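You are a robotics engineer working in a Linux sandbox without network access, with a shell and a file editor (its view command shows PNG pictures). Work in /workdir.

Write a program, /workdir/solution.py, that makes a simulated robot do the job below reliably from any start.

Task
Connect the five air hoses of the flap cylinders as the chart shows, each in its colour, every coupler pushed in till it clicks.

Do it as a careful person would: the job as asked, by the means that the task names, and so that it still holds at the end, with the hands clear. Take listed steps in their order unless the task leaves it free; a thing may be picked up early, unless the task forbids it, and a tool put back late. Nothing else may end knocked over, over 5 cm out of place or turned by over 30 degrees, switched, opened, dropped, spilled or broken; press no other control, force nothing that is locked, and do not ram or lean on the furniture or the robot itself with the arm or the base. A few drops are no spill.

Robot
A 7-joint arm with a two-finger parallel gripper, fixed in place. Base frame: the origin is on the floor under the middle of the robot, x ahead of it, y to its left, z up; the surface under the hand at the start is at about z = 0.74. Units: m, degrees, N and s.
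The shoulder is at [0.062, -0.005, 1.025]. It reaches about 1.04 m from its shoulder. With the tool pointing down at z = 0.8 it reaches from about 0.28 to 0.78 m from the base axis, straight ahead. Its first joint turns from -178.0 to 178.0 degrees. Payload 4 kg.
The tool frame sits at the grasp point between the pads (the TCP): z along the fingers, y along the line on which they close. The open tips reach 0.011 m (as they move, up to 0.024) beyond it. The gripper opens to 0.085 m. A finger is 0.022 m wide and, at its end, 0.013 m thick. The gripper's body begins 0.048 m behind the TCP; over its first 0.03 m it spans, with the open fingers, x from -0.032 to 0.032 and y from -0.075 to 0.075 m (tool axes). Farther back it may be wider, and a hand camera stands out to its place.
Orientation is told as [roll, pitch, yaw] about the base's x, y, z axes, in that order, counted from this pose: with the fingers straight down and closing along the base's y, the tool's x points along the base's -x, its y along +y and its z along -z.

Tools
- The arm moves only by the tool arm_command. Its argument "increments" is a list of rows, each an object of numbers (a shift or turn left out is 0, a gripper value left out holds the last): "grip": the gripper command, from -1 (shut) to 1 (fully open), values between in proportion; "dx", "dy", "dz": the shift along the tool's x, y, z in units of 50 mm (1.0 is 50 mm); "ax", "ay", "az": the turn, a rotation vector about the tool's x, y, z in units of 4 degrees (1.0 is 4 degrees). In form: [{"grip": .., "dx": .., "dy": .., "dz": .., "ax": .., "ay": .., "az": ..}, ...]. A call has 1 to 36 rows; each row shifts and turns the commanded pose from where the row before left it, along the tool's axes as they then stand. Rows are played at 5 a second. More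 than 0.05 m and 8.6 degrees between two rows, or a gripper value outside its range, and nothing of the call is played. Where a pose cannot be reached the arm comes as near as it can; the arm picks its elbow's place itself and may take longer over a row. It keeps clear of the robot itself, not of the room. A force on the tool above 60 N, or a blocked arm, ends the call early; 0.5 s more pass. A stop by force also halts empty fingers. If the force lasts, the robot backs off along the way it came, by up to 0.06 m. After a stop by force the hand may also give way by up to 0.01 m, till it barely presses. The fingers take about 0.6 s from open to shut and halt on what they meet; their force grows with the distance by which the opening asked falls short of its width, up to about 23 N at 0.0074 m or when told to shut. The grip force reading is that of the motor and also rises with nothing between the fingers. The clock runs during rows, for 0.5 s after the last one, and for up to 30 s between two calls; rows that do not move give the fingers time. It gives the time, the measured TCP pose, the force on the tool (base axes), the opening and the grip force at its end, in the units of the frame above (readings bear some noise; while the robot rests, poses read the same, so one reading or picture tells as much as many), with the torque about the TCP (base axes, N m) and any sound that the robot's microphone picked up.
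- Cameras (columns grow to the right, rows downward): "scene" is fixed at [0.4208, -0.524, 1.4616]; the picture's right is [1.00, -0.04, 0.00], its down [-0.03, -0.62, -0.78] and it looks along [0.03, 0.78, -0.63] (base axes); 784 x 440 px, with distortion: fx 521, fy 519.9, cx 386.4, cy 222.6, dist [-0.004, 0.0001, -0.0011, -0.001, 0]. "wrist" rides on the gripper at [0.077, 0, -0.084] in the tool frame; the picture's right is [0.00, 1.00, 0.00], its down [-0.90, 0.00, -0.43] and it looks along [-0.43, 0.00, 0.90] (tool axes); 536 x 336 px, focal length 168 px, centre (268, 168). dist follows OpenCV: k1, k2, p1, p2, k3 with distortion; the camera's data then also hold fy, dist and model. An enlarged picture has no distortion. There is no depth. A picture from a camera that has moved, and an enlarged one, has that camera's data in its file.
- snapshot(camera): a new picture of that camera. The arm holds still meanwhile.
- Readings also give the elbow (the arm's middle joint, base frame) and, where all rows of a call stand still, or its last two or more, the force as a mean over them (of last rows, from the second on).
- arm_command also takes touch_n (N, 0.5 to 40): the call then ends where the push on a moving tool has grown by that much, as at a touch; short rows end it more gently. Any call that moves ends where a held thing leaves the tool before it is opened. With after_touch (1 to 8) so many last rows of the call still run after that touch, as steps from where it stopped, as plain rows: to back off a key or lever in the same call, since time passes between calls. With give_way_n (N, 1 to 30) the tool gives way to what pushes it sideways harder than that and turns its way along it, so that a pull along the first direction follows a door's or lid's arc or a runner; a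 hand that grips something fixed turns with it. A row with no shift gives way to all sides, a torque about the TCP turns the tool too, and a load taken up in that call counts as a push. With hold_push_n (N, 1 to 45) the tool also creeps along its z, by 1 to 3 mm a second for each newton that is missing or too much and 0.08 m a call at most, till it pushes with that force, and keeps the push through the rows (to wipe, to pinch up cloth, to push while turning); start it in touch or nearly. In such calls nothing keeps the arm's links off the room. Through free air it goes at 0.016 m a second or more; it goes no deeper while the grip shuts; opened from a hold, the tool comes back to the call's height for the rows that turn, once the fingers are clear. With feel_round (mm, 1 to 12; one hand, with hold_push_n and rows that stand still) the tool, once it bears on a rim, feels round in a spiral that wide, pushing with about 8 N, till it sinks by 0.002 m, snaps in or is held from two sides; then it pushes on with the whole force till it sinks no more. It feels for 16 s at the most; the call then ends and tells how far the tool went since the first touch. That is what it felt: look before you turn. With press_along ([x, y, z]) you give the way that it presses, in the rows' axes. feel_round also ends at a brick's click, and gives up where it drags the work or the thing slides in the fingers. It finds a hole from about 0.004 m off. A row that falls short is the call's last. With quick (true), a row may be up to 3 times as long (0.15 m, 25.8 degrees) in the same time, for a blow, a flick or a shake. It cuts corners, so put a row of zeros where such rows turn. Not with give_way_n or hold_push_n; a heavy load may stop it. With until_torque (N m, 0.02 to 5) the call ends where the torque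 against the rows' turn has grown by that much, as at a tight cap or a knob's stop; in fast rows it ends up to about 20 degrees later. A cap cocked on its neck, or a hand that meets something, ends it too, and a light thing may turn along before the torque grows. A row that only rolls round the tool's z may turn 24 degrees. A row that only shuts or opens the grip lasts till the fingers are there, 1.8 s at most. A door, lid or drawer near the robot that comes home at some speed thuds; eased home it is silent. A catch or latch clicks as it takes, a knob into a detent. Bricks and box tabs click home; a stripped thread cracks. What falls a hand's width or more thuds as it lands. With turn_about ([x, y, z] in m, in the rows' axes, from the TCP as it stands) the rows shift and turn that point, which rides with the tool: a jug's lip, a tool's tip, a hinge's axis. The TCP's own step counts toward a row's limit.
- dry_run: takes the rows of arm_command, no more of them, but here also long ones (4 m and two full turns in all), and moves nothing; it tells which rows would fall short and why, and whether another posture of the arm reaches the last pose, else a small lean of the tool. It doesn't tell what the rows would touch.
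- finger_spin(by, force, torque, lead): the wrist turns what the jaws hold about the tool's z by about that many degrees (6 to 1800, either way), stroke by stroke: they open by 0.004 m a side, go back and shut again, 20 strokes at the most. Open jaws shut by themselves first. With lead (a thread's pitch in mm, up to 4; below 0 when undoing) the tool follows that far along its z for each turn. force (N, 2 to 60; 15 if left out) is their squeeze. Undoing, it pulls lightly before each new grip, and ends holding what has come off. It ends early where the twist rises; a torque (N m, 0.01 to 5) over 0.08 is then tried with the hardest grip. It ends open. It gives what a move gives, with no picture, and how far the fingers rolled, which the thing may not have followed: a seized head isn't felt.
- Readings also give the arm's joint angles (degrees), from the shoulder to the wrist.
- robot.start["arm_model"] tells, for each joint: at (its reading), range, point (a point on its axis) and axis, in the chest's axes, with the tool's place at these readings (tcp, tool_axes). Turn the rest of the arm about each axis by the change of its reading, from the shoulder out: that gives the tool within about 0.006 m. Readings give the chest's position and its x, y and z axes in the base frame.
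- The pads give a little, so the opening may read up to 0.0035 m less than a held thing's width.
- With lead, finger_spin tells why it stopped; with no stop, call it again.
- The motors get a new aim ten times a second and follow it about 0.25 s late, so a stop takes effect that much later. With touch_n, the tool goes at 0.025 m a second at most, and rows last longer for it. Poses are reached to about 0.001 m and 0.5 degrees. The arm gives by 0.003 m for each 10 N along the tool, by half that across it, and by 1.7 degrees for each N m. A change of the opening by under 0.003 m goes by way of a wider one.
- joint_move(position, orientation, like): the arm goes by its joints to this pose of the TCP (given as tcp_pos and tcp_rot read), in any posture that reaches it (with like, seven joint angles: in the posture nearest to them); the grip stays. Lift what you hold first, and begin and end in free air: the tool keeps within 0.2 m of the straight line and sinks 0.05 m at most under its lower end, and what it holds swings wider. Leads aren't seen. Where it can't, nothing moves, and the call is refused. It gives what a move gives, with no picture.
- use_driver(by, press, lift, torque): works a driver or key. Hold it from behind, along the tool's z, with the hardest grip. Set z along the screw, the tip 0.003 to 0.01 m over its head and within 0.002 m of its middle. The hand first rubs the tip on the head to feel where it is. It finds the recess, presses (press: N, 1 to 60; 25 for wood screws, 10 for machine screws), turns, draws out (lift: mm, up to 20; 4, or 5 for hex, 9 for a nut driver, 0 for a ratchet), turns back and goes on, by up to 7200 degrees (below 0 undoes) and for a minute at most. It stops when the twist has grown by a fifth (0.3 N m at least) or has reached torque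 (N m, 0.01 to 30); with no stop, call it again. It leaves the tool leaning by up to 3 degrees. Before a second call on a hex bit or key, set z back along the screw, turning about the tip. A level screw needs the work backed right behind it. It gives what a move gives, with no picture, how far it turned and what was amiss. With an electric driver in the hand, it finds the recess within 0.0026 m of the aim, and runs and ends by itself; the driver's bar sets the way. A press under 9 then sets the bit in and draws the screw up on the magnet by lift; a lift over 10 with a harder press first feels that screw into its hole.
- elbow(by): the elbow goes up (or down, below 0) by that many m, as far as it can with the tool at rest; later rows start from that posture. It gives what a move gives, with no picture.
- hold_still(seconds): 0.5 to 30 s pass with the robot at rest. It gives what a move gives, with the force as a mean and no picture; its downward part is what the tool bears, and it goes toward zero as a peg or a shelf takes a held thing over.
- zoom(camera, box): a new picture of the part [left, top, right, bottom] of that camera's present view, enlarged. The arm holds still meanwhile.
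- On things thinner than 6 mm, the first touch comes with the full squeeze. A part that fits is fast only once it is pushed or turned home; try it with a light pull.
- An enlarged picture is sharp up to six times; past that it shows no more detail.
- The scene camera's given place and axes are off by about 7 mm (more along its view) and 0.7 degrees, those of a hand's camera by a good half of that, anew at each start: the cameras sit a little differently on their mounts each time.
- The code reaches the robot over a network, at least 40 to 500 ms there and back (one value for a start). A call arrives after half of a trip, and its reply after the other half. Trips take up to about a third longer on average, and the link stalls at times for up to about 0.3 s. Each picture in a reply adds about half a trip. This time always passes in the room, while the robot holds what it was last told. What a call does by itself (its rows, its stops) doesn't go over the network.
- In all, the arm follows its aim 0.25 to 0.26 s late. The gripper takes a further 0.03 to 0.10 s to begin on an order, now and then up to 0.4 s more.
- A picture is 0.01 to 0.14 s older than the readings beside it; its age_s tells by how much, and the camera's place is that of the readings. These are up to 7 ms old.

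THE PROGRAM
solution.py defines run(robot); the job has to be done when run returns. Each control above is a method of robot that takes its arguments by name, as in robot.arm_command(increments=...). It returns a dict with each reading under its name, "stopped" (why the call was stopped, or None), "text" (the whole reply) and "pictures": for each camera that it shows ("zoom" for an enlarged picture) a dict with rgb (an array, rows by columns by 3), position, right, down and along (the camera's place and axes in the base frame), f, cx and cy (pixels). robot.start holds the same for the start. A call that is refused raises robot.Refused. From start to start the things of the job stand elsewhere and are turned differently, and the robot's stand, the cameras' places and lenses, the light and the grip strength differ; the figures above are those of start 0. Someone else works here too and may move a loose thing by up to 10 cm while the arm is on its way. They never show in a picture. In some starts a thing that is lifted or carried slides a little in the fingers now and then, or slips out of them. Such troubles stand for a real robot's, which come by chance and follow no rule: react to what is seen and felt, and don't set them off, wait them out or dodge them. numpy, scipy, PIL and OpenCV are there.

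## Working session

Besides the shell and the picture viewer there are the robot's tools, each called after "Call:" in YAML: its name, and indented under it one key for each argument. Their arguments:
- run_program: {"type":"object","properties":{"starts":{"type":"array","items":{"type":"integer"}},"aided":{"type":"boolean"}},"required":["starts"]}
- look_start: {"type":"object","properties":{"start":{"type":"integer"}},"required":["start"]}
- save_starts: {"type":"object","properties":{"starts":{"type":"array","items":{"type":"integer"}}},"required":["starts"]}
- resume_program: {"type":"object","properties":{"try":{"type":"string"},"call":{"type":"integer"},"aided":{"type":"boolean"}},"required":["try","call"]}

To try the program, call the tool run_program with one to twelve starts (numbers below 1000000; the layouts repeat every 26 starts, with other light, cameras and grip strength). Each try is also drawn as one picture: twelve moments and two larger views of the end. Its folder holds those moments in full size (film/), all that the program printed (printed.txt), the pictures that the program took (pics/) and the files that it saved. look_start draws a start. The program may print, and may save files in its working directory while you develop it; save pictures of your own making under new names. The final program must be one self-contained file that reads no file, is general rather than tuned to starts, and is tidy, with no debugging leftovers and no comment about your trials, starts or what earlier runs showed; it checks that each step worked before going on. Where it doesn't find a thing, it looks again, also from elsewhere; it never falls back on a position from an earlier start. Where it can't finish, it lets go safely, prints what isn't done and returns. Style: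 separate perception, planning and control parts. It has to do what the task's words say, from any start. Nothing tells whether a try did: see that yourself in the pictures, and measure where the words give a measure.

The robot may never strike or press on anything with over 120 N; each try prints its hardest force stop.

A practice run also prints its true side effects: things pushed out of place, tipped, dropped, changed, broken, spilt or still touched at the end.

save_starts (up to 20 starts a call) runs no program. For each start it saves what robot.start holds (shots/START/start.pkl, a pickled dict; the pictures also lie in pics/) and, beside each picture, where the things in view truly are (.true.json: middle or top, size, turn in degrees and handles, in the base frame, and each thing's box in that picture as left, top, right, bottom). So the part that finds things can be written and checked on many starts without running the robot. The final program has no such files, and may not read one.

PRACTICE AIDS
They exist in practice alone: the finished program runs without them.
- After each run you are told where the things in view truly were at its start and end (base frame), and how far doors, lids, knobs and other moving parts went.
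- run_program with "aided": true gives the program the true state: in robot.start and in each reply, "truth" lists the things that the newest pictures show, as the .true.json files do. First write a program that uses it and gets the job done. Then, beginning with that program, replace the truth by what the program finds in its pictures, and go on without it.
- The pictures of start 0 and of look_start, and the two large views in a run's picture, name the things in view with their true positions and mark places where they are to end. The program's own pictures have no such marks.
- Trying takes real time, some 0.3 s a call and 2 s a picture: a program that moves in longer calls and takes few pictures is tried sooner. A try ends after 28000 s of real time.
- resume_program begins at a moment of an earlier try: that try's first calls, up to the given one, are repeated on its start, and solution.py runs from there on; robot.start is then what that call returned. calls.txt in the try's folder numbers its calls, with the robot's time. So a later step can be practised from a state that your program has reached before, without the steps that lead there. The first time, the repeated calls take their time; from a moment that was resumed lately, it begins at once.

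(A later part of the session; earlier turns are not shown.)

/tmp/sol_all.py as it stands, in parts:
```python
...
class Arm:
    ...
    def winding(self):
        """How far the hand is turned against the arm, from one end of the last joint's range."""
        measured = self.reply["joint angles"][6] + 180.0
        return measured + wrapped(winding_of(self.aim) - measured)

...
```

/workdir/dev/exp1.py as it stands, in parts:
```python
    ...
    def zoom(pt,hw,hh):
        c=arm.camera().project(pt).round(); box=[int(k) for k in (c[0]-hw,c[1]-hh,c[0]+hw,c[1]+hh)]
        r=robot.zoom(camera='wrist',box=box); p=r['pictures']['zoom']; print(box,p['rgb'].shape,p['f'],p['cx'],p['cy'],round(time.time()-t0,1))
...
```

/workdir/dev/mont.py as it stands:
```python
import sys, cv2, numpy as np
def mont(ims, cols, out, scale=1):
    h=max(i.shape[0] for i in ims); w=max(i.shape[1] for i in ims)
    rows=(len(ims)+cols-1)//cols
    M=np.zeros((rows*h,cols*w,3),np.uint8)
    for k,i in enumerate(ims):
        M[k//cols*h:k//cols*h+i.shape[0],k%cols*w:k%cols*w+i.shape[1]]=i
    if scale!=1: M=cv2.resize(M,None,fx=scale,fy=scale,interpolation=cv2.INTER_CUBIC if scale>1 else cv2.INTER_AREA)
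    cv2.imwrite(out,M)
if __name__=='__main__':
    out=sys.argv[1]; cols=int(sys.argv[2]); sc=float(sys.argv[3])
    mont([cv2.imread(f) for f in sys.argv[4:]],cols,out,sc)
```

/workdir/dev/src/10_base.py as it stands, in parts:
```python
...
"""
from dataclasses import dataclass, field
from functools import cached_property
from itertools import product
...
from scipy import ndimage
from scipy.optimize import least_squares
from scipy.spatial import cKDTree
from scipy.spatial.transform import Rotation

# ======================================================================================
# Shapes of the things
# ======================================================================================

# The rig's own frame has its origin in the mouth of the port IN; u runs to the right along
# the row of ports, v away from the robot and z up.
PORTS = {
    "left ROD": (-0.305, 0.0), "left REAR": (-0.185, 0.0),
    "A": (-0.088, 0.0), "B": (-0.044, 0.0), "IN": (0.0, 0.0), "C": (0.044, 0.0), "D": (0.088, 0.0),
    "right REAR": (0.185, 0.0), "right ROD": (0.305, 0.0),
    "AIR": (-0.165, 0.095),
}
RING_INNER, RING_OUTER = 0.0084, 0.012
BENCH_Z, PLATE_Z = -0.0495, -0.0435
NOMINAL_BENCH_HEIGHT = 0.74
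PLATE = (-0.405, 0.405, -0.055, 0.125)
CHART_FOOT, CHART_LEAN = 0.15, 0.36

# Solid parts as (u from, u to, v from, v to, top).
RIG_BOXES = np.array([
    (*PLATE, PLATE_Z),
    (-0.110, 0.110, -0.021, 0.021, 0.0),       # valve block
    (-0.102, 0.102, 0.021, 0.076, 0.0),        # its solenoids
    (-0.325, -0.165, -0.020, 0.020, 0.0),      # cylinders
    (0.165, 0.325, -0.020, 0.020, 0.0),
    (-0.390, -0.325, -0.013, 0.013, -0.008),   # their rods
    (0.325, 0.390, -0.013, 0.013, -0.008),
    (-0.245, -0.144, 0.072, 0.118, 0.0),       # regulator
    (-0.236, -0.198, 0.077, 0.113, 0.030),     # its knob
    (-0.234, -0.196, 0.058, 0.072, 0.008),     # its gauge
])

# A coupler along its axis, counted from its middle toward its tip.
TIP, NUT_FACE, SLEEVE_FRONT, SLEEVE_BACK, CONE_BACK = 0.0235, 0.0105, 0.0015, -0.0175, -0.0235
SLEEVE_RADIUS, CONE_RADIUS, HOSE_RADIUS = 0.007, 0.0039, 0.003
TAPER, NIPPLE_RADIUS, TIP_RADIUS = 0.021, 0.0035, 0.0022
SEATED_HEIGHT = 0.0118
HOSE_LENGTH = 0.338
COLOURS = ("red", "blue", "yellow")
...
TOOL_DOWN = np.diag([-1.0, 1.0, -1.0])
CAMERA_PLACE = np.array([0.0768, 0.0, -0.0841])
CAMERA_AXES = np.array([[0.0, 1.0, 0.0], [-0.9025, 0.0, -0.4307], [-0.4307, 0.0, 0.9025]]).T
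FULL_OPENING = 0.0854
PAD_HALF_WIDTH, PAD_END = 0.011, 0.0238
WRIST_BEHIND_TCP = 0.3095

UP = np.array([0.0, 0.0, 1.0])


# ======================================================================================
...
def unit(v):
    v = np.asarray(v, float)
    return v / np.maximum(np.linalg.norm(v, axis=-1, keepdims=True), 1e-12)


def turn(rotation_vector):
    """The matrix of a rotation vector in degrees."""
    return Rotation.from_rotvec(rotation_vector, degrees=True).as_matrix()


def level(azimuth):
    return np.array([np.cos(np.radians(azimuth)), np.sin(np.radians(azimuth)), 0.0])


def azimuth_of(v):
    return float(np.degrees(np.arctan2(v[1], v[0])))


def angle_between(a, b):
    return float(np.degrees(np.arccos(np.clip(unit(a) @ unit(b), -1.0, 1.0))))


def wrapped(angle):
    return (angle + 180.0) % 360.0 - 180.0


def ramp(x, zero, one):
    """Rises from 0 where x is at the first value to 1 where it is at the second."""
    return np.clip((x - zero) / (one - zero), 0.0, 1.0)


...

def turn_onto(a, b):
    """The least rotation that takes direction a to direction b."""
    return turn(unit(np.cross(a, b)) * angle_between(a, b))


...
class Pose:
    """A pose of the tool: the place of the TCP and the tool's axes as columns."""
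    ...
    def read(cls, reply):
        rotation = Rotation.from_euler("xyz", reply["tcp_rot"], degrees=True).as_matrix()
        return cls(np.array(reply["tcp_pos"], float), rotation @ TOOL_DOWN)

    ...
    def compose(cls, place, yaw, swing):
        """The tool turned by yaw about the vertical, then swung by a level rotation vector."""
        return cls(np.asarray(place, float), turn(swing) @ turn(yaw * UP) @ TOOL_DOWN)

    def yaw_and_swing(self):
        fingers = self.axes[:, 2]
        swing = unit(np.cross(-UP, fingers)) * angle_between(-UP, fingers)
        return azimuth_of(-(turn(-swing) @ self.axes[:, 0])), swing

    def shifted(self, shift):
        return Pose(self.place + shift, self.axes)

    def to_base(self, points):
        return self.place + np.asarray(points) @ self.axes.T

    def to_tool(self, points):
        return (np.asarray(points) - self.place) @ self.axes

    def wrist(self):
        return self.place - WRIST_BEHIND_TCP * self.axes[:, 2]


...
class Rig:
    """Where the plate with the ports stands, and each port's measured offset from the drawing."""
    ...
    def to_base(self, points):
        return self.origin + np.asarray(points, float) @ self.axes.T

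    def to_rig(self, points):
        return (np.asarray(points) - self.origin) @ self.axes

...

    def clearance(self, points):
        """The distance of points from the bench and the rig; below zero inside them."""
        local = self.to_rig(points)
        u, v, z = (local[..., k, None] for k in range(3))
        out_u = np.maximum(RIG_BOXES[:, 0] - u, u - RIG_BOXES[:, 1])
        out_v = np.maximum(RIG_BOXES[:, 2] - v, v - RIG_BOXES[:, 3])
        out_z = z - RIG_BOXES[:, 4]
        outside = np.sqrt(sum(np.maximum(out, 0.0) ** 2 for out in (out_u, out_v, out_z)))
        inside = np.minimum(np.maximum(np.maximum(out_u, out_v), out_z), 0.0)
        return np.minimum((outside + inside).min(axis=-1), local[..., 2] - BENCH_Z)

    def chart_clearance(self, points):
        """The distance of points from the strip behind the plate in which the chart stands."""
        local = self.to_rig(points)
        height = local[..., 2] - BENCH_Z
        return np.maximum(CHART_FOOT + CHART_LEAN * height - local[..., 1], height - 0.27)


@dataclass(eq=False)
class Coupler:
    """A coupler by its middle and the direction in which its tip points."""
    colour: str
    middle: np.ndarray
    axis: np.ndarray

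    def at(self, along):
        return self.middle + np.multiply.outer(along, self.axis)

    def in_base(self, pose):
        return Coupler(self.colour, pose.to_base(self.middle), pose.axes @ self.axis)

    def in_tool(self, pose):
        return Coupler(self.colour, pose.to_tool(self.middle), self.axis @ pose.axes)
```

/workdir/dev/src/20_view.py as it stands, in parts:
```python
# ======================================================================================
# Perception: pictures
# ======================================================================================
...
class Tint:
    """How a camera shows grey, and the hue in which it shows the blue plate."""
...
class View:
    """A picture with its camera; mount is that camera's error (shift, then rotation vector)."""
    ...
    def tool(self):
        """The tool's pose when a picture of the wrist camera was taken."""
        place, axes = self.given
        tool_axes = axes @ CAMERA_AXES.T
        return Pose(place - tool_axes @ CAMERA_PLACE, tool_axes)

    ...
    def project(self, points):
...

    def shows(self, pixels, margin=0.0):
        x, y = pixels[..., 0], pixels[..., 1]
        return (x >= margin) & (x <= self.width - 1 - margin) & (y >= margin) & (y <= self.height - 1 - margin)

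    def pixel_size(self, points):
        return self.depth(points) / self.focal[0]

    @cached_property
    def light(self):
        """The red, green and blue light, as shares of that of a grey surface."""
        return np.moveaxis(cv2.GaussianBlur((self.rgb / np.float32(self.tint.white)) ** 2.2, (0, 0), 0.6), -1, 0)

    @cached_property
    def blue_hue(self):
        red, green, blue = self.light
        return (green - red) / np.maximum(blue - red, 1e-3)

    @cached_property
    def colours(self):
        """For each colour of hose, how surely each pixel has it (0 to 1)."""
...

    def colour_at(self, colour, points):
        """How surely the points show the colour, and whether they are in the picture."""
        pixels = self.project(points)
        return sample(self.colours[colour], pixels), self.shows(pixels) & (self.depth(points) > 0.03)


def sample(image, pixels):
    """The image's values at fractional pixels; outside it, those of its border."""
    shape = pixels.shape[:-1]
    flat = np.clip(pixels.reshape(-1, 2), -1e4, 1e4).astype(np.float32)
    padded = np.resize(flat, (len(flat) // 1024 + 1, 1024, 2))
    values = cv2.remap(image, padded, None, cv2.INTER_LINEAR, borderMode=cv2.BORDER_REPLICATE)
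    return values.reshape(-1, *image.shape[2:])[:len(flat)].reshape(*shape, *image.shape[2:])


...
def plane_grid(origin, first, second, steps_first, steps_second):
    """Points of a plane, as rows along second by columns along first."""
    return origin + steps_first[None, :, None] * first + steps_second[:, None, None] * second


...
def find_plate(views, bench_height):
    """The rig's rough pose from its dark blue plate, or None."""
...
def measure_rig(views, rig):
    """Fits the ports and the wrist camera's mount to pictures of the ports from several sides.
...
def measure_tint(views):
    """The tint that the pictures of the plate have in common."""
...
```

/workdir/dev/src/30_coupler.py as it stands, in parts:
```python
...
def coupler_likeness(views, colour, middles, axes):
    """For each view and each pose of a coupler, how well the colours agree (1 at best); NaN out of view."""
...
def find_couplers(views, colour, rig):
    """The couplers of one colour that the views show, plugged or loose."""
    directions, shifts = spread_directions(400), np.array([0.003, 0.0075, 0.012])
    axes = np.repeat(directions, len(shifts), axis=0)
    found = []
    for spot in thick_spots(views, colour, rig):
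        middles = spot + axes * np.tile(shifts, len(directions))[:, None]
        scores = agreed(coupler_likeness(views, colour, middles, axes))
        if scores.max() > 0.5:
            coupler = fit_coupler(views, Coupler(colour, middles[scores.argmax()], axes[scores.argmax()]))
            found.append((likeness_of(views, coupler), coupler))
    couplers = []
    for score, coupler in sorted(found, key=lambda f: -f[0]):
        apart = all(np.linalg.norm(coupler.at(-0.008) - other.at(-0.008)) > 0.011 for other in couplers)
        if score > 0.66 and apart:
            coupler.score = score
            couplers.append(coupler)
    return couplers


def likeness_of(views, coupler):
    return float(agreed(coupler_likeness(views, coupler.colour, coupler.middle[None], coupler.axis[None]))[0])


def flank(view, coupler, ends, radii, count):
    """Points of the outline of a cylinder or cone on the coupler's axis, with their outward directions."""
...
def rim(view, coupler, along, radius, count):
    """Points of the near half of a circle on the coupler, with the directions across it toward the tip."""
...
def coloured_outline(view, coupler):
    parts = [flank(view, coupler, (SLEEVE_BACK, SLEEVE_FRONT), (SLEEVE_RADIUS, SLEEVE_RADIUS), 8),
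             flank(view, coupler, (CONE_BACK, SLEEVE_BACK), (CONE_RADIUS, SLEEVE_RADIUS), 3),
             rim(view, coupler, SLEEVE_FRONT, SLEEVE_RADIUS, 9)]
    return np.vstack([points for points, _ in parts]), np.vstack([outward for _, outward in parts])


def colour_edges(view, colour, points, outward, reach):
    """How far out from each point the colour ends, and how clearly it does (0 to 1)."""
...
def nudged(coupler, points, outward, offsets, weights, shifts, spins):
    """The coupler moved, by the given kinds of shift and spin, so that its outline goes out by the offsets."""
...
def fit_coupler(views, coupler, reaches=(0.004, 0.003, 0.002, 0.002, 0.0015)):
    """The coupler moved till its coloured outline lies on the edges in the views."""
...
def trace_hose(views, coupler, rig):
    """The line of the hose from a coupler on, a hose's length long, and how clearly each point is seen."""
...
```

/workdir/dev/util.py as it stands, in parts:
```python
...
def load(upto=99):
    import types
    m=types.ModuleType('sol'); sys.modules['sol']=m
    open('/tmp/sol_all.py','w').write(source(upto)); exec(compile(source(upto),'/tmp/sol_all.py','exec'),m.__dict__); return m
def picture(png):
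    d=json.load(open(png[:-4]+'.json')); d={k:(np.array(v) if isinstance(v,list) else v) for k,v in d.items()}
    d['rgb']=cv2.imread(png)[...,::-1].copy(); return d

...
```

```bash
cd /workdir/dev && python3 - <<'E'
s=open('src/10_base.py').read()
s=s.replace('''WRIST_BEHIND_TCP = 0.3095
''','''WRIST_BEHIND_TCP = 0.3095

SHOULDER = np.array([0.06, 0.0, 1.025])
UPPER_ARM, FOREARM = 0.421, 0.314
''')
s=s.replace('''def turn_onto(a, b):''','''def distance(a, b):
    return np.linalg.norm(np.subtract(a, b), axis=-1)


def box_distance(points, boxes):
    """The distance of points from the nearest of boxes (low corner, high corner); below zero inside."""
    out = np.maximum(boxes[:, 0] - points[..., None, :], points[..., None, :] - boxes[:, 1])
    beyond = np.maximum(out, 0.0)
    return (np.sqrt(np.einsum("...k,...k", beyond, beyond)) + np.minimum(out.max(axis=-1), 0.0)).min(axis=-1)


def turn_onto(a, b):''')
a=s.index("# Solid parts as"); b=s.index("# A coupler along")
s=s[:a]+'''# Solid parts as (u from, u to, v from, v to, top).
RIG_PARTS = [
    (*PLATE, PLATE_Z),
    (-0.110, 0.110, -0.021, 0.021, 0.0),       # valve block
    (-0.102, 0.102, 0.021, 0.076, 0.0),        # its solenoids
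    (-0.325, -0.165, -0.020, 0.020, 0.0),      # cylinders
    (0.165, 0.325, -0.020, 0.020, 0.0),
    (-0.390, -0.325, -0.013, 0.013, -0.008),   # their rods
    (0.325, 0.390, -0.013, 0.013, -0.008),
    (-0.245, -0.144, 0.072, 0.118, 0.0),       # regulator
    (-0.236, -0.198, 0.077, 0.113, 0.030),     # its knob
    (-0.234, -0.196, 0.058, 0.072, 0.008),     # its gauge
]
RIG_BOXES = np.array([[(u0, v0, -1.0), (u1, v1, top)] for u0, u1, v0, v1, top in RIG_PARTS])

'''+s[b:]
a=s.index("        u, v, z = (local"); b=s.index("    def chart_clearance")
s=s[:a]+'''        return np.minimum(box_distance(local, RIG_BOXES), local[..., 2] - BENCH_Z)

'''+s[b:]
s=s.replace('''    def clearance(self, points):''','''    def seated(self, name, colour):
        """A coupler as it sits in a port."""
        return Coupler(colour, self.port(name) + SEATED_HEIGHT * UP, -UP)

    def clearance(self, points):''')
s=s.rstrip('\n')+'''


@dataclass(eq=False)
class Hose:
    """What is seen of a hose: its line, its loose couplers and the ports that it is plugged into."""
    colour: str
    line: np.ndarray
    loose: list
    ports: list


@dataclass(frozen=True)
class Link:
    """A line of the chart."""
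    colour: str
    ports: tuple

    def __str__(self):
        return f"{self.colour} hose from {self.ports[0]} to {self.ports[1]}"


'''
open('src/10_base.py','w').write(s)

s=open('src/20_view.py').read()
s=s.rstrip('\n')+'''


# ======================================================================================
# Perception: the chart
# ======================================================================================

def read_chart(view, rig):
    """The five links that the chart shows, or None.

    Its lines end in dots: nine in a row, in the order of the ports, and the regulator's above them.
    """
    face = plane_grid(rig.to_base([0.0, CHART_FOOT, BENCH_Z]), rig.right, unit(UP + CHART_LEAN * rig.back),
                      np.arange(-0.35, 0.45, 0.001), np.arange(0.06, 0.36, 0.001))
    dots = []
    for colour in COLOURS:
        values, shown = view.colour_at(colour, face)
        mask = (values > 0.4) & shown
        thickness = ndimage.gaussian_filter(mask.astype(float), 4.0)
        lines, count = ndimage.label(ndimage.distance_transform_edt(~mask) < 10)
        for line in range(1, count + 1):
            pixels = np.argwhere(mask & (lines == line))
            if len(pixels) > 300:
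                first = pixels[thickness[tuple(pixels.T)].argmax()]
                rest = pixels[distance(pixels, first) > 20]
                dots += [(*dot_at, colour, line) for dot_at in (first, rest[thickness[tuple(rest.T)].argmax()])]
    if len(dots) != len(PORTS):
        return None
    *row, top = sorted(dots)
    if row[-1][0] - row[0][0] > 40 or top[0] - row[-1][0] < 40:
        return None
    ends = {}
    for name, (_, _, colour, line) in zip(PORTS, [*sorted(row, key=lambda d: d[1]), top]):
        ends.setdefault((colour, line), []).append(name)
    return [Link(colour, tuple(ports)) for (colour, _), ports in ends.items()]


'''
s=s.replace('''    def colour_at(self''','''    @cached_property
    def smooth(self):
        return cv2.GaussianBlur(self.rgb, (0, 0), 0.8)

    def colour_at(self''')
s=s.replace("def sample(image, pixels):","def sample(image, pixels, interpolation=cv2.INTER_LINEAR):").replace("None, cv2.INTER_LINEAR, borderMode","None, interpolation, borderMode")
s=s.replace("padded = np.resize(flat, (len(flat) // 1024 + 1, 1024, 2))","padded = np.resize(flat, (len(flat) // 256 + 1, 256, 2))")
open('src/20_view.py','w').write(s)

s=open('src/30_coupler.py').read()
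s=s.replace("            coupler.score = score\n","")
a=s.index("# ======================================================================================\n# Perception: hoses")
s=s[:a]+'''def sharp_outline(view, coupler):
    """The edges of a held coupler that the pads leave in clear view."""
    parts = [flank(view, coupler, (0.0115, 0.015), (NIPPLE_RADIUS, NIPPLE_RADIUS), 5),
             flank(view, coupler, (0.0178, TAPER), (NIPPLE_RADIUS, NIPPLE_RADIUS), 4),
             flank(view, coupler, (TAPER, TIP), (NIPPLE_RADIUS, TIP_RADIUS), 4),
             flank(view, coupler, (CONE_BACK, SLEEVE_BACK), (CONE_RADIUS, SLEEVE_RADIUS), 9),
             rim(view, coupler, TIP, TIP_RADIUS, 7),
             rim(view, coupler, SLEEVE_FRONT, SLEEVE_RADIUS, 21),
             rim(view, coupler, SLEEVE_BACK, SLEEVE_RADIUS, 15),
             rim(view, coupler, CONE_BACK, CONE_RADIUS, 9)]
    return np.vstack([points for points, _ in parts]), np.vstack([outward for _, outward in parts])


def edge_support(view, coupler):
    """How much contrast there is across the coupler's sharp outline (0 to 1)."""
    points, outward = sharp_outline(view, coupler)
    step = 0.8 * view.pixel_size(points)[:, None] * outward
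    inner, outer = sample(view.smooth, view.project(np.array([points - step, points + step])), cv2.INTER_CUBIC)
    contrast = distance(inner, outer)
    return float(np.mean(contrast / (contrast + 20.0)))


def fit_held(view, guess):
    """The coupler between the pads, fitted to one close picture, and its edges' support; or None."""
    slid = [Coupler(guess.colour, guess.at(slide), guess.axis) for slide in np.arange(-0.016, 0.0161, 0.002)]
    coupler = max(slid, key=lambda c: coupler_likeness([view], c.colour, c.middle[None], c.axis[None]).item())
    sight = unit(coupler.middle - view.place)
    side = unit(np.cross(coupler.axis, sight))
    for reach in (0.003, 0.002, 0.001):
        points, outward = coloured_outline(view, coupler)
        offsets, clear = colour_edges(view, coupler.colour, points, outward, reach)
        if clear.mean() < 0.3:
            return None
        clear = clear * np.where(np.arange(len(clear)) < len(clear) - 9, np.abs(outward @ side) > 0.99, 1.0)
        coupler = nudged(coupler, points, outward, offsets, clear / 0.0002, np.array([coupler.axis, side]), sight[None])
    anchor = rim(view, coupler, SLEEVE_FRONT, SLEEVE_RADIUS, 3)[0][1]
    sight = unit(anchor - view.place)
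    shifts = np.array([0.001 * sight, 0.0002 * np.cross(sight, side), 0.0002 * side])

    def moved(x):
        spin = turn(2.0 * x[3] * side + 0.4 * x[4] * sight)
        return Coupler(coupler.colour, anchor + x[:3] @ shifts + spin @ (coupler.middle - anchor), spin @ coupler.axis)

    def lack(x):
        return -edge_support(view, moved(x))

    trials = [np.array([deeper, 0, 0, pivot, 0]) for deeper in np.arange(-8, 8.1, 1.0) for pivot in np.arange(-12, 12.1, 1.5)]
    fits = [minimize(lack, x, method="Nelder-Mead", options={"initial_simplex": x + np.vstack([np.zeros(5), 0.7 * np.eye(5)]),
                                                             "xatol": 0.03, "fatol": 1e-4})
            for x in sorted(trials, key=lack)[:4]]
    best = min(fits, key=lambda fit: fit.fun)
    return moved(best.x), -best.fun


'''+s[a:]
s=s.rstrip('\n')+'''


def seen_part(line, evidence):
    """The line up to where it is lost from sight for long."""
    lost = np.flatnonzero(ndimage.uniform_filter1d(evidence.clip(0), 7, mode="nearest") < 0.4)
    return line[:max(lost[0] - 1, 2)] if len(lost) else line


def find_hoses(views, rig, plugged):
    """The hoses that the views show; plugged gives the colour of the coupler in each port."""
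    hoses = []
    for colour in COLOURS:
        seats = {rig.seated(port, colour): port for port in plugged if plugged[port] == colour}
        loose = [coupler for coupler in find_couplers(views, colour, rig)
                 if all(distance(coupler.middle, seat.middle) > 0.012 for seat in seats)]
        ends = [seat for seat in seats if sum(view.shows(view.project(seat.middle)) for view in views) >= 2] + loose
        lines, partners = {}, {}
        for end in ends:
            if end in partners:
                continue
            line, evidence = trace_hose(views, end, rig)
            lines[end] = seen_part(line, evidence)
            gaps = {other: distance(line[-6:], other.at(CONE_BACK)).min() for other in [*seats, *loose]
                    if other is not end and other not in partners and (line[-4] - line[-7]) @ other.axis > 0}
            partner = min(gaps, key=gaps.get, default=None)
            if partner and gaps[partner] < 0.018 and evidence.clip(0).mean() > 0.55:
                partners[end], partners[partner] = partner, end
                lines[end] = line[:len(line) - 5 + distance(line[-6:], partner.at(CONE_BACK)).argmin()]
                lines.pop(partner, None)
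        for end, line in lines.items():
            both = [end] + ([partners[end]] if end in partners else [])
            hoses.append(Hose(colour, line, [c for c in both if c not in seats], [seats[c] for c in both if c in seats]))
    return hoses


'''
open('src/30_coupler.py','w').write(s)
s=open('src/10_base.py').read()
s=s.replace("from scipy.optimize import least_squares","from scipy.optimize import least_squares, minimize").replace("from scipy.spatial import cKDTree\n","").replace("import cached_property","import cached_property, lru_cache")
open('src/10_base.py','w').write(s)
E
cat > src/40_room.py <<'E'
# ======================================================================================
# Planning: room and reach
# ======================================================================================

@lru_cache
def hand_boxes(opening):
    """The hand as boxes in the tool frame; the first two are the fingers."""
    half = opening / 2
    pairs = [((-0.011, half, -0.013), (0.011, half + 0.013, PAD_END - 0.013 * (opening / FULL_OPENING) ** 4)),
             ((-0.0135, half, -0.045), (0.0135, half + 0.03, -0.016)),
             ((-0.0195, 0.004, -0.08), (0.0195, half + 0.012, -0.022)),
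             ((-0.0135, 0.03, -0.095), (0.0135, 0.075, -0.032))]
    mirrored = [box for low, high in pairs
                for box in ((low, high), ((low[0], -high[1], low[2]), (high[0], -low[1], high[2])))]
    return np.array([*mirrored,
                     ((-0.032, -0.04, -0.075), (0.032, 0.04, -0.048)),      # palm
                     ((-0.0375, -0.0375, -0.14), (0.0375, 0.0375, -0.07)),  # body
                     ((-0.045, -0.045, -0.33), (0.045, 0.045, -0.14)),      # wrist
                     ((-0.06, -0.02, -0.125), (-0.036, 0.02, -0.085)),      # plug box
                     ((0.036, -0.014, -0.12), (0.095, 0.014, -0.083)),      # camera
                     ((0.035, -0.045, -0.17), (0.075, 0.045, -0.135))])     # vision module


@lru_cache
def hand_points(opening):
    """Points on the fingers, and points on the rest of the hand."""
    def surface(low, high):
        spacing = 0.012 if high[2] > -0.04 else 0.02 if high[2] > -0.14 else 0.045
        grid = np.array(list(product(*(np.linspace(a, b, int((b - a) / spacing) + 2) for a, b in zip(low, high)))))
        return grid[np.any((grid == low) | (grid == high), axis=1)]

    parts = [surface(*box) for box in hand_boxes(opening)]
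    return np.vstack(parts[:2]), np.vstack(parts[2:])


@dataclass
class Room:
    """The gaps that a pose leaves: fingers and the rest of the hand, to fixed and to loose things."""
    fingers_fixed: float
    hand_fixed: float
    fingers_loose: float
    hand_loose: float

    @property
    def fixed(self):
        return min(self.fingers_fixed, self.hand_fixed)

    @property
    def loose(self):
        return min(self.fingers_loose, self.hand_loose)


class Obstacles:
    """The rig with its plugged couplers, which the hand must miss, and the hoses, which it should."""

    def __init__(self, rig, plugged, hoses, without=None):
        along = np.linspace(CONE_BACK + 0.005, TIP - 0.005, 8)
        self.rig = rig
        self.seats = np.array([rig.seated(port, None).at(s) for port in plugged for s in along]).reshape(-1, 3)
        lines = [np.vstack([hose.line, (hose.line[1:] + hose.line[:-1]) / 2]) for hose in hoses]
        couplers = [coupler.at(along) for hose in hoses for coupler in hose.loose if coupler is not without]
        self.loose = np.vstack([np.zeros((0, 3)), *lines, *couplers])
        self.radii = np.repeat([HOSE_RADIUS, SLEEVE_RADIUS], [sum(map(len, lines)), sum(map(len, couplers))])

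    def room(self, pose, opening, held=None):
        opening = round(opening, 3)
        fingers, hand = hand_points(opening)
        if held is not None:
            fingers = np.vstack([fingers, held.at(np.array([0.0, NUT_FACE, TIP + NIPPLE_RADIUS]))])
        near = distance(self.loose, pose.to_base([0.0, 0.0, -0.1])) < 0.2
        fixed, loose = [], []
        for points, boxes in ((fingers, hand_boxes(opening)[:2]), (hand, hand_boxes(opening)[2:])):
            points = pose.to_base(points)
            low = points[points[:, 2] < points[:, 2].min() + 0.09]
            fixed.append(min(self.rig.clearance(low).min(), self.rig.chart_clearance(points).min(),
                             box_distance(pose.to_tool(self.seats), boxes).min(initial=1.0) - SLEEVE_RADIUS))
            loose.append((box_distance(pose.to_tool(self.loose[near]), boxes) - self.radii[near]).min(initial=1.0))
        return Room(*fixed, *loose)


def strain(pose):
    """How near the arm is to its limits at a pose: 0 with room to spare, 1 or more out of reach."""
    to_wrist = pose.wrist() - SHOULDER
    span, way = np.linalg.norm(to_wrist), unit(to_wrist)
    along = (UPPER_ARM ** 2 - FOREARM ** 2 + span ** 2) / (2 * span)
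    elbow = along * way + np.sqrt(max(UPPER_ARM ** 2 - along ** 2, 0.0)) * unit(UP - way * way[2])
    bend = angle_between(to_wrist - elbow, pose.axes[:, 2])
    return max((0.34 - span) / 0.045, (span - 0.67) / 0.055, (bend - 100.0) / 17.0, 0.0)


def clear_of_shoulder(pose):
    """The pose, raised and moved outward where the wrist would come too near the shoulder."""
    to_wrist = pose.wrist() - SHOULDER
    way = unit(unit(to_wrist) * [1, 1, 0] + UP)
    lacking = 0.315 ** 2 - to_wrist @ to_wrist
    return pose if lacking <= 0 else pose.shifted(way * (np.sqrt((to_wrist @ way) ** 2 + lacking) - to_wrist @ way))


E
cat > src/50_path.py <<'E'
# ======================================================================================
# Planning: paths
# ======================================================================================

def bearing_of(pose):
    return azimuth_of(pose.wrist() - SHOULDER)


def winding_of(pose, near=180.0):
    """The tool's yaw against the arm's plane; the last joint's range ends at about 0 and 360."""
    return near + wrapped(pose.yaw_and_swing()[0] - bearing_of(pose) - near)


def yaw_change(start, start_winding, goal, goal_winding):
    """The turn about the vertical that takes the hand from one winding to the other."""
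    rough = goal_winding - start_winding + wrapped(bearing_of(goal) - bearing_of(start))
    return rough + wrapped(goal.yaw_and_swing()[0] - start.yaw_and_swing()[0] - rough)


def path(start, goal, yaw_turn=None, step=0.04, turn_step=8.0):
    """Poses, one a row, that ease from start to goal, turning by so much about the vertical."""
    (yaw, swing), (goal_yaw, goal_swing) = start.yaw_and_swing(), goal.yaw_and_swing()
    yaw_turn = wrapped(goal_yaw - yaw) if yaw_turn is None else yaw_turn

    def at(share):
        return Pose.compose(start.place + share * (goal.place - start.place),
                            yaw + share * yaw_turn, swing + share * (goal_swing - swing))

    axes = Rotation.from_matrix([at(share).axes for share in np.linspace(0.0, 1.0, 13)])
    fastest_turn = 12 * np.degrees((axes[:-1].inv() * axes[1:]).magnitude().max())
    rows = max(distance(goal.place, start.place) / step, fastest_turn / turn_step)
    count = int(np.ceil(rows)) + 1 if rows > 1 else 1
    speeds = np.minimum(np.minimum(np.arange(1, count + 1), np.arange(count, 0, -1)), 2)
    return [at(share) for share in np.cumsum(speeds) / speeds.sum()]


def route(obstacles, start, goal, yaw_turn, opening, held=None, highest=1.15):
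    """A path that rises, crosses and sinks, as low as the things on the bench allow; None if there is none."""
    speed = {"step": 0.04, "turn_step": 8.0} if held is None else {"step": 0.025, "turn_step": 6.0}
    ends = [obstacles.room(pose, opening, held) for pose in (start, goal)]
    fixed_gap = min(0.02, *(0.7 * room.fixed - 0.001 for room in ends))
    loose_gap = min(0.02, *(room.loose - 0.004 for room in ends))
    lowest, found = min(start.place[2], goal.place[2]), []
    for height in np.arange(lowest, max(highest, lowest) + 0.001, 0.035):
        first, second = (pose.shifted(max(height - pose.place[2], 0.0) * UP) for pose in (start, goal))
        crossing = [clear_of_shoulder(pose) for pose in path(first, second, yaw_turn, **speed)]
        poses = ((path(start, first, **speed) if height > start.place[2] else []) + crossing
                 + (path(crossing[-1], goal, **speed) if distance(crossing[-1].place, goal.place) > 1e-6 else []))
        rooms = [obstacles.room(pose, opening, held) for pose in poses]
        if min(room.fixed for room in rooms) >= fixed_gap:
            lacking = sum(max(loose_gap - room.loose, 0.0) for room in rooms)
            if lacking == 0:
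                return poses
            found.append((lacking + 0.05 * height, poses))
    return min(found, key=lambda f: f[0])[1] if found else None


def looking_pose(target, sight, yaw, span, above_axis=18.0):
    """The tool's pose at which the camera sees the target along a line of sight, clear of the fingers."""
    axes = Pose.compose(np.zeros(3), yaw, np.zeros(3)).axes
    own_sight = axes @ CAMERA_AXES @ turn([above_axis, 0.0, 0.0])[:, 2]
    axes = turn_onto(own_sight, sight) @ axes
    return clear_of_shoulder(Pose(target - span * unit(sight) - axes @ CAMERA_PLACE, axes))


def slanted(rig, backward, rightward):
    """A line of sight that slants from straight down toward the rig's back and right."""
    return turn(backward * rig.right - rightward * rig.back) @ -UP


E
cat > src/55_grasp.py <<'E'
# ======================================================================================
# Planning: taking a coupler and plugging it in
# ======================================================================================

LEANS = (38.0, 45.0, 52.0)
ROLLS = (0, 8, -8, 18, -18, 32, -32, 48, -48, 65, -65, 85, -85, 110, -110, 135, -135, 160, -160)
TOE_PLACE = 0.0065       # how far along the coupler the pads reach
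STAND_OFF = 0.04
RELEASE_OPENING = 0.026
GATE_AHEAD, GATE_ABOVE = 0.05, 0.03
ARCH_SPAN = 0.19         # how far from an upright coupler the hose's other end comes to stand


@dataclass
class Grasp:
    """A way to take a coupler: the fingers lean toward its tip, and the camera is on the tip's side."""
    coupler: Coupler
    lean: float
    side: np.ndarray
    opening: float
    pose: Pose
    cost: float

    @property
    def held(self):
        return self.coupler.in_tool(self.pose)

    def backed(self, span):
        """The pose that far back on the way in."""
        return self.pose.shifted(-span * unit(self.side + 0.3 * self.coupler.axis - 0.4 * UP))


def crowding(gap, wanted):
    return max(1.0 - gap / wanted, 0.0) ** 2


def grasp_of(coupler, lean, side, obstacles):
    """The deepest grasp from one side with the opening that fits best, or None."""
    side = unit(side - (side @ coupler.axis) * coupler.axis)
    sine, cosine = np.sin(np.radians(lean)), np.cos(np.radians(lean))
    x, z = cosine * coupler.axis - sine * side, cosine * side + sine * coupler.axis
    axes = np.column_stack([x, np.cross(z, x), z])
    if z[2] > -0.3:
        return None

    def pose_at(depth):
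        heel = coupler.at(TOE_PLACE - 2 * PAD_HALF_WIDTH * cosine) + depth * side
        return Pose(heel - axes @ [-PAD_HALF_WIDTH, 0.0, PAD_END], axes)

    if strain(pose_at(0.007)) > 1:
        return None
    best = None
    for opening, narrowness in ((0.032, 0.0), (0.024, 0.3), (0.019, 1.0)):
        lacking = 0.0005 - obstacles.rig.clearance(pose_at(0.011).to_base(hand_points(opening)[0])).min()
        depth = 0.011 - max(lacking, 0.0) / max(-side[2], 0.3)
        if depth < 0.0038:
            continue
        grasp = Grasp(coupler, lean, side, opening, pose_at(depth), 0.0)
        rooms = [obstacles.room(grasp.backed(span), opening) for span in (0.0, 0.012, 0.026, STAND_OFF)]
        fingers_fixed, hand_fixed, fingers_loose, hand_loose = np.min([astuple(room) for room in rooms], axis=0)
        if fingers_fixed < 0.0002 or hand_fixed < 0.002 or fingers_loose < -0.002 or hand_loose < -0.012:
            continue
        grasp.cost = (narrowness + 2 * crowding(depth, 0.009) + 2 * crowding(hand_fixed, 0.012)
                      + 1.5 * crowding(fingers_loose, 0.004) + 0.7 * crowding(hand_loose, 0.01)
                      + strain(grasp.pose) ** 2 + 0.2 * ((lean - 45.0) / 7.0) ** 2)
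        best = grasp if best is None or grasp.cost < best.cost else best
        if fingers_loose > 0.004 and depth > 0.006:
            break
    return best


def grasps_of(coupler, obstacles):
    downward = unit(coupler.axis[2] * coupler.axis - UP + [1e-4, 0.0, 0.0])
    grasps = [grasp_of(coupler, lean, turn(roll * coupler.axis) @ downward, obstacles)
              for lean, roll in product(LEANS, ROLLS)]
    return [grasp for grasp in grasps if grasp is not None]


def upright_pose(held, heading, tip):
    """The tool's pose at which the held coupler points straight down with its tip at a place."""
    side = unit(np.cross(held.axis, [0.0, 1.0, 0.0]))
    in_tool = np.column_stack([held.axis, side, np.cross(held.axis, side)])
    axes = np.column_stack([-UP, level(heading), np.cross(-UP, level(heading))]) @ in_tool.T
    return Pose(tip - axes @ held.at(TIP), axes)


@dataclass
class Seating:
    """The poses in which a held coupler is brought to a port, pushed home and left."""
    port: str
    heading: float
    gate: Pose
    hover: Pose
    home: Pose
    away: Pose
    cost: float = 0.0


def seating_of(held, port, heading, obstacles):
    """The seating with the fingers pointing along a heading, or None where there is no room for it."""
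    mouth = obstacles.rig.port(port)
    home = upright_pose(held, heading, mouth + (SEATED_HEIGHT - TIP) * UP)
    seating = Seating(port, heading,
                      gate=upright_pose(held, heading, mouth - GATE_AHEAD * level(heading) + GATE_ABOVE * UP),
                      hover=upright_pose(held, heading, mouth + 0.012 * UP), home=home,
                      away=home.shifted(0.03 * UP - 0.035 * level(heading)))
    seating.gate, seating.away = clear_of_shoulder(seating.gate), clear_of_shoulder(seating.away)
    if strain(home) > 0.9:
        return None
    rooms = [obstacles.room(pose, RELEASE_OPENING) for pose in (home, seating.hover, seating.gate, seating.away)]
    hand_fixed = min(room.hand_fixed for room in rooms)
    if hand_fixed < 0.004 or min(room.fingers_fixed for room in rooms) < 0.002:
        return None
    seating.cost = (2 * crowding(hand_fixed, 0.018) + 0.4 * crowding(min(room.loose for room in rooms), 0.012)
                    + strain(home) ** 2)
    return seating


@dataclass
class Plan:
    """How one coupler gets into one port, and the hand's winding at both ends of the way."""
    link: Link
    hose: Hose
    grasp: Grasp
    seating: Seating
    grasp_winding: float
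    seat_winding: float
    cost: float


def overwound(winding):
    return max(abs(winding - 180.0) - 160.0, 0.0) / 40.0


def far_end(hose, coupler):
    """Where the hose's other end is, as far as that is known."""
    if len(hose.loose) + len(hose.ports) == 2:
        return max(hose.line[[0, -1]], key=lambda end: distance(end, coupler.middle))
    return hose.line[-1] + (HOSE_LENGTH - 0.008 * len(hose.line)).real * unit((hose.line[-1] - coupler.middle) * [1, 1, 0])


def trailed(end, stops):
    """Where a hose's loose end comes to stand when the other is carried upright through the stops."""
    for start, goal in zip(stops, stops[1:]):
        for place in np.linspace(start, goal, 12):
            away = (end - place) * [1, 1, 0]
            end = end - unit(away) * max(np.linalg.norm(away) - ARCH_SPAN, 0.0)
    return end


def lies_under(hose, hoses):
    """Whether another loose hose lies across this one."""
    for other in hoses:
        if other is not hose and not other.ports:
            gaps = hose.line[:, None] - other.line
            if np.any((np.linalg.norm(gaps[..., :2], axis=-1) < 0.006) & (gaps[..., 2] < -0.003)):
                return True
    return False


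def plans_for(link, hose, rig, plugged, hoses):
    """All ways to plug a loose coupler of the hose into an open port of the link."""
    plans = []
    others = Obstacles(rig, plugged, [other for other in hoses if other is not hose])
    for coupler in hose.loose:
        grasps = grasps_of(coupler, Obstacles(rig, plugged, hoses, without=coupler))
        end = far_end(hose, coupler)
        for port, other_port in (link.ports, link.ports[::-1]):
            if port in plugged or not grasps:
                continue
            mouth, cost = rig.port(port), 1.0 * lies_under(hose, hoses)
            if hose.ports:
                new_end = end
            else:
                new_end = trailed(end, [coupler.middle, mouth - GATE_AHEAD * rig.back, mouth])
                toward = np.sign(PORTS[other_port][0] - PORTS[port][0])
                wanted = azimuth_of(toward * rig.right - 0.8 * rig.back)
                cost += (wrapped(azimuth_of(new_end - mouth) - wanted) / 45.0) ** 2 + 6.0 * (port == "AIR")
                cost += 4.0 * ramp(rig.to_rig(new_end)[1], -0.06, -0.02) + distance(coupler.middle, mouth) / 0.3
            trailing, new_trailing = azimuth_of(end - coupler.middle), azimuth_of(new_end - mouth)
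            seatings = {}
            for grasp in grasps:
                if grasp.lean not in seatings:
                    found = (seating_of(grasp.held, port, rig.yaw + 90.0 + off, others) for off in range(-90, 91, 10))
                    seatings[grasp.lean] = [seating for seating in found if seating is not None]
                yaw = grasp.pose.yaw_and_swing()[0]
                for seating in seatings[grasp.lean]:
                    before, after = wrapped(yaw - trailing), wrapped(seating.heading - new_trailing)
                    if max(abs(before), abs(after)) > 130:
                        continue
                    twist = after - before
                    change = twist + wrapped(new_trailing - trailing) - wrapped(bearing_of(seating.home) - bearing_of(grasp.pose))
                    winding = winding_of(grasp.pose, 180.0 - change / 2)
                    wound = max(overwound(winding), overwound(winding + change))
                    if wound < 1.5:
                        plans.append(Plan(link, hose, grasp, seating, winding, winding + change,
                                          cost + grasp.cost + seating.cost + wound ** 2 + 0.3 * (twist / 90.0) ** 2
                                          + ((abs(after) - 70.0) / 45.0) ** 2))
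    return plans


def unlike(plans):
    """The plans from the cheapest on, without those that are much like a cheaper one."""
    kept = []
    for plan in sorted(plans, key=lambda p: p.cost):
        if not any(plan.grasp.coupler is other.grasp.coupler and plan.seating.port == other.seating.port
                   and abs(plan.grasp_winding - other.grasp_winding) < 20
                   and abs(plan.seat_winding - other.seat_winding) < 15 for other in kept):
            kept.append(plan)
    return kept


def side_look(grasp, obstacles):
    """A pose before the stand-off from which the coupler is seen from another side."""
    poses = [clear_of_shoulder(grasp.backed(STAND_OFF + 0.02).shifted(rise * UP + aside * grasp.pose.axes[:, 1]))
             for rise in (0.03, 0.06) for aside in (0.07, -0.07)]

    def cost(pose):
        rooms = [obstacles.room(step, grasp.opening) for step in [pose, *path(pose, grasp.backed(STAND_OFF), step=0.02)]]
        return strain(pose) + max(4 * crowding(room.fixed, 0.02) + crowding(room.loose, 0.015) for room in rooms)

    return min(poses, key=cost)


def lifted(grasp, rig):
    """The pose in which a coupler that was just taken is clear of the blocks."""
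    start = grasp.backed(0.01)
    return clear_of_shoulder(start.shifted(max(rig.origin[2] + 0.055 - grasp.coupler.middle[2], 0.02) * UP))


E
sed -i 's/(HOSE_LENGTH - 0.008 \* len(hose.line)).real/(HOSE_LENGTH - 0.008 * len(hose.line))/' src/55_grasp.py
sed -i 's/from dataclasses import dataclass, field/from dataclasses import astuple, dataclass, field/' src/10_base.py
cat > src/60_arm.py <<'E'
# ======================================================================================
# Control: the arm
# ======================================================================================

def rows_along(start, poses, split=True):
    """The rows of arm_command that lead from a pose through the given ones."""
    rows = []
    for pose in poses:
        spin = Rotation.from_matrix(start.axes.T @ pose.axes).as_rotvec(degrees=True)
        count = 1 + int(max(distance(start.place, pose.place) / 0.049, np.linalg.norm(spin) / 8.5)) * split
        for k in range(count):
            shift = start.to_tool(pose.place) @ turn(spin * k / count)
            values = np.concatenate([shift / 0.05, spin / 4.0]) / count
            rows.append(dict(zip(("dx", "dy", "dz", "ax", "ay", "az"), map(float, values))))
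        start = pose
    return rows


class Arm:
    """Moves the robot, takes its pictures and keeps its last readings."""

    def __init__(self, robot):
        self.robot = robot
        self.mount, self.tint = np.zeros(6), None
        self.clicks = 0
        self.take(robot.start)

    def take(self, reply):
        self.reply, self.pose, self.opening = reply, Pose.read(reply), reply["opening"]
        heard = " ".join(line for line in reply["text"].splitlines() if line.startswith("heard"))
        self.clicks += heard.count("snap") + heard.count("click")

    @property
    def winding(self):
        joints = self.reply["joint angles"]
        return winding_of(self.pose, joints[6] + 0.7 * joints[4] + 180.0)

    def play(self, poses, rest=1, **options):
        """Goes through the poses, one a row. Tells whether it got to the last."""
        rows = rows_along(self.pose, poses) + [{}] * rest
        for first in range(0, len(rows), 36):
            self.take(self.robot.arm_command(increments=rows[first:first + 36], **options))
            if self.reply["stopped"] or "out of reach" in self.reply["text"]:
                return False
        return True

    def settle(self, goal, within=0.0003):
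        """Corrects the pose till the readings agree with a goal near by."""
        for _ in range(4):
            if distance(self.pose.place, goal.place) < within and np.abs(self.pose.axes - goal.axes).max() < 0.007:
                break
            self.play(path(self.pose, goal, step=0.01, turn_step=3.0))

    def creep(self, shift, force, step=0.002):
        """Goes straight by a shift. Tells whether a push of that force stopped it."""
        count = int(np.ceil(np.linalg.norm(shift) / step))
        self.play([self.pose.shifted(shift * k / count) for k in range(1, count + 1)], touch_n=force)
        return bool(self.reply["stopped"])

    def can_follow(self, poses):
        """Whether the arm can go through the poses from where it is."""
        picked = [poses[k] for k in np.unique(np.linspace(0, len(poses) - 1, 36).round().astype(int))]
        try:
            return "short" not in self.robot.dry_run(increments=rows_along(self.pose, picked, split=False))["text"]
        except self.robot.Refused:
            return False

    def swing_to(self, goal, winding):
        """Goes to a high pose by the joints, into the plain posture with the elbow up."""
        angles = Rotation.from_matrix(goal.axes @ TOOL_DOWN).as_euler("xyz", degrees=True)
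        like = [bearing_of(goal), 20.0, 0.0, 90.0, 0.0, 70.0, float(np.clip(winding - 180.0, -170.0, 170.0))]
        self.take(self.robot.joint_move(position=goal.place.tolist(), orientation=angles.tolist(), like=like))

    def set_opening(self, width):
        grip = float(np.clip(2 * width / FULL_OPENING - 1, -1.0, 1.0))
        self.take(self.robot.arm_command(increments=[{"grip": grip}]))

    def camera(self):
        """The wrist camera as it stands, without a picture."""
        right, down, along = (self.pose.axes @ CAMERA_AXES).T
        return View({**self.robot.start["pictures"]["wrist"], "position": self.pose.to_base(CAMERA_PLACE),
                     "right": right, "down": down, "along": along}, self.mount)

    def look(self, point, zoom):
        """A picture of the wrist camera, enlarged around a point."""
        camera = self.camera()
        size = np.array([camera.width, camera.height])
        half = np.ceil(size / zoom / 2)
        middle = np.clip(camera.project(point).round(), half, size - half)
        box = [int(k) for k in (*(middle - half), *(middle + half))]
        return View(self.robot.zoom(camera="wrist", box=box)["pictures"]["zoom"], self.mount, self.tint)


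E
cat > src/70_job.py <<'E'
# ======================================================================================
# Control: the job
# ======================================================================================

class Setback(Exception):
    """A step didn't work; the hand is empty and the step may be tried anew."""


class Job:
    def __init__(self, robot):
        self.robot, self.arm = robot, Arm(robot)
        self.rig, self.links = None, []
        self.plugged, self.hoses = {}, []

    # ---- moving about ----------------------------------------------------------------

    def obstacles(self, without=None):
        return Obstacles(self.rig, self.plugged, self.hoses, without)

    def way_to(self, goal, winding):
        arm = self.arm
        return route(self.obstacles(), arm.pose, goal, yaw_change(arm.pose, arm.winding, goal, winding), arm.opening)

    def straighten(self, winding):
        """Brings the arm into its plain posture, high over the bench."""
        arm = self.arm
        arm.play(path(arm.pose, arm.pose.shifted(max(1.12 - arm.pose.place[2], 0.01) * UP)))
        bearing = np.clip(bearing_of(arm.pose), 0.0, 80.0)
        place = SHOULDER + 0.38 * level(bearing) + 0.1 * UP
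        arm.swing_to(Pose.compose(place, bearing + np.clip(winding, 20.0, 340.0), np.zeros(3)), winding)

    def travel(self, goal):
        """Goes with an empty hand to a pose in free air."""
        winding = winding_of(goal)
        for _ in range(2):
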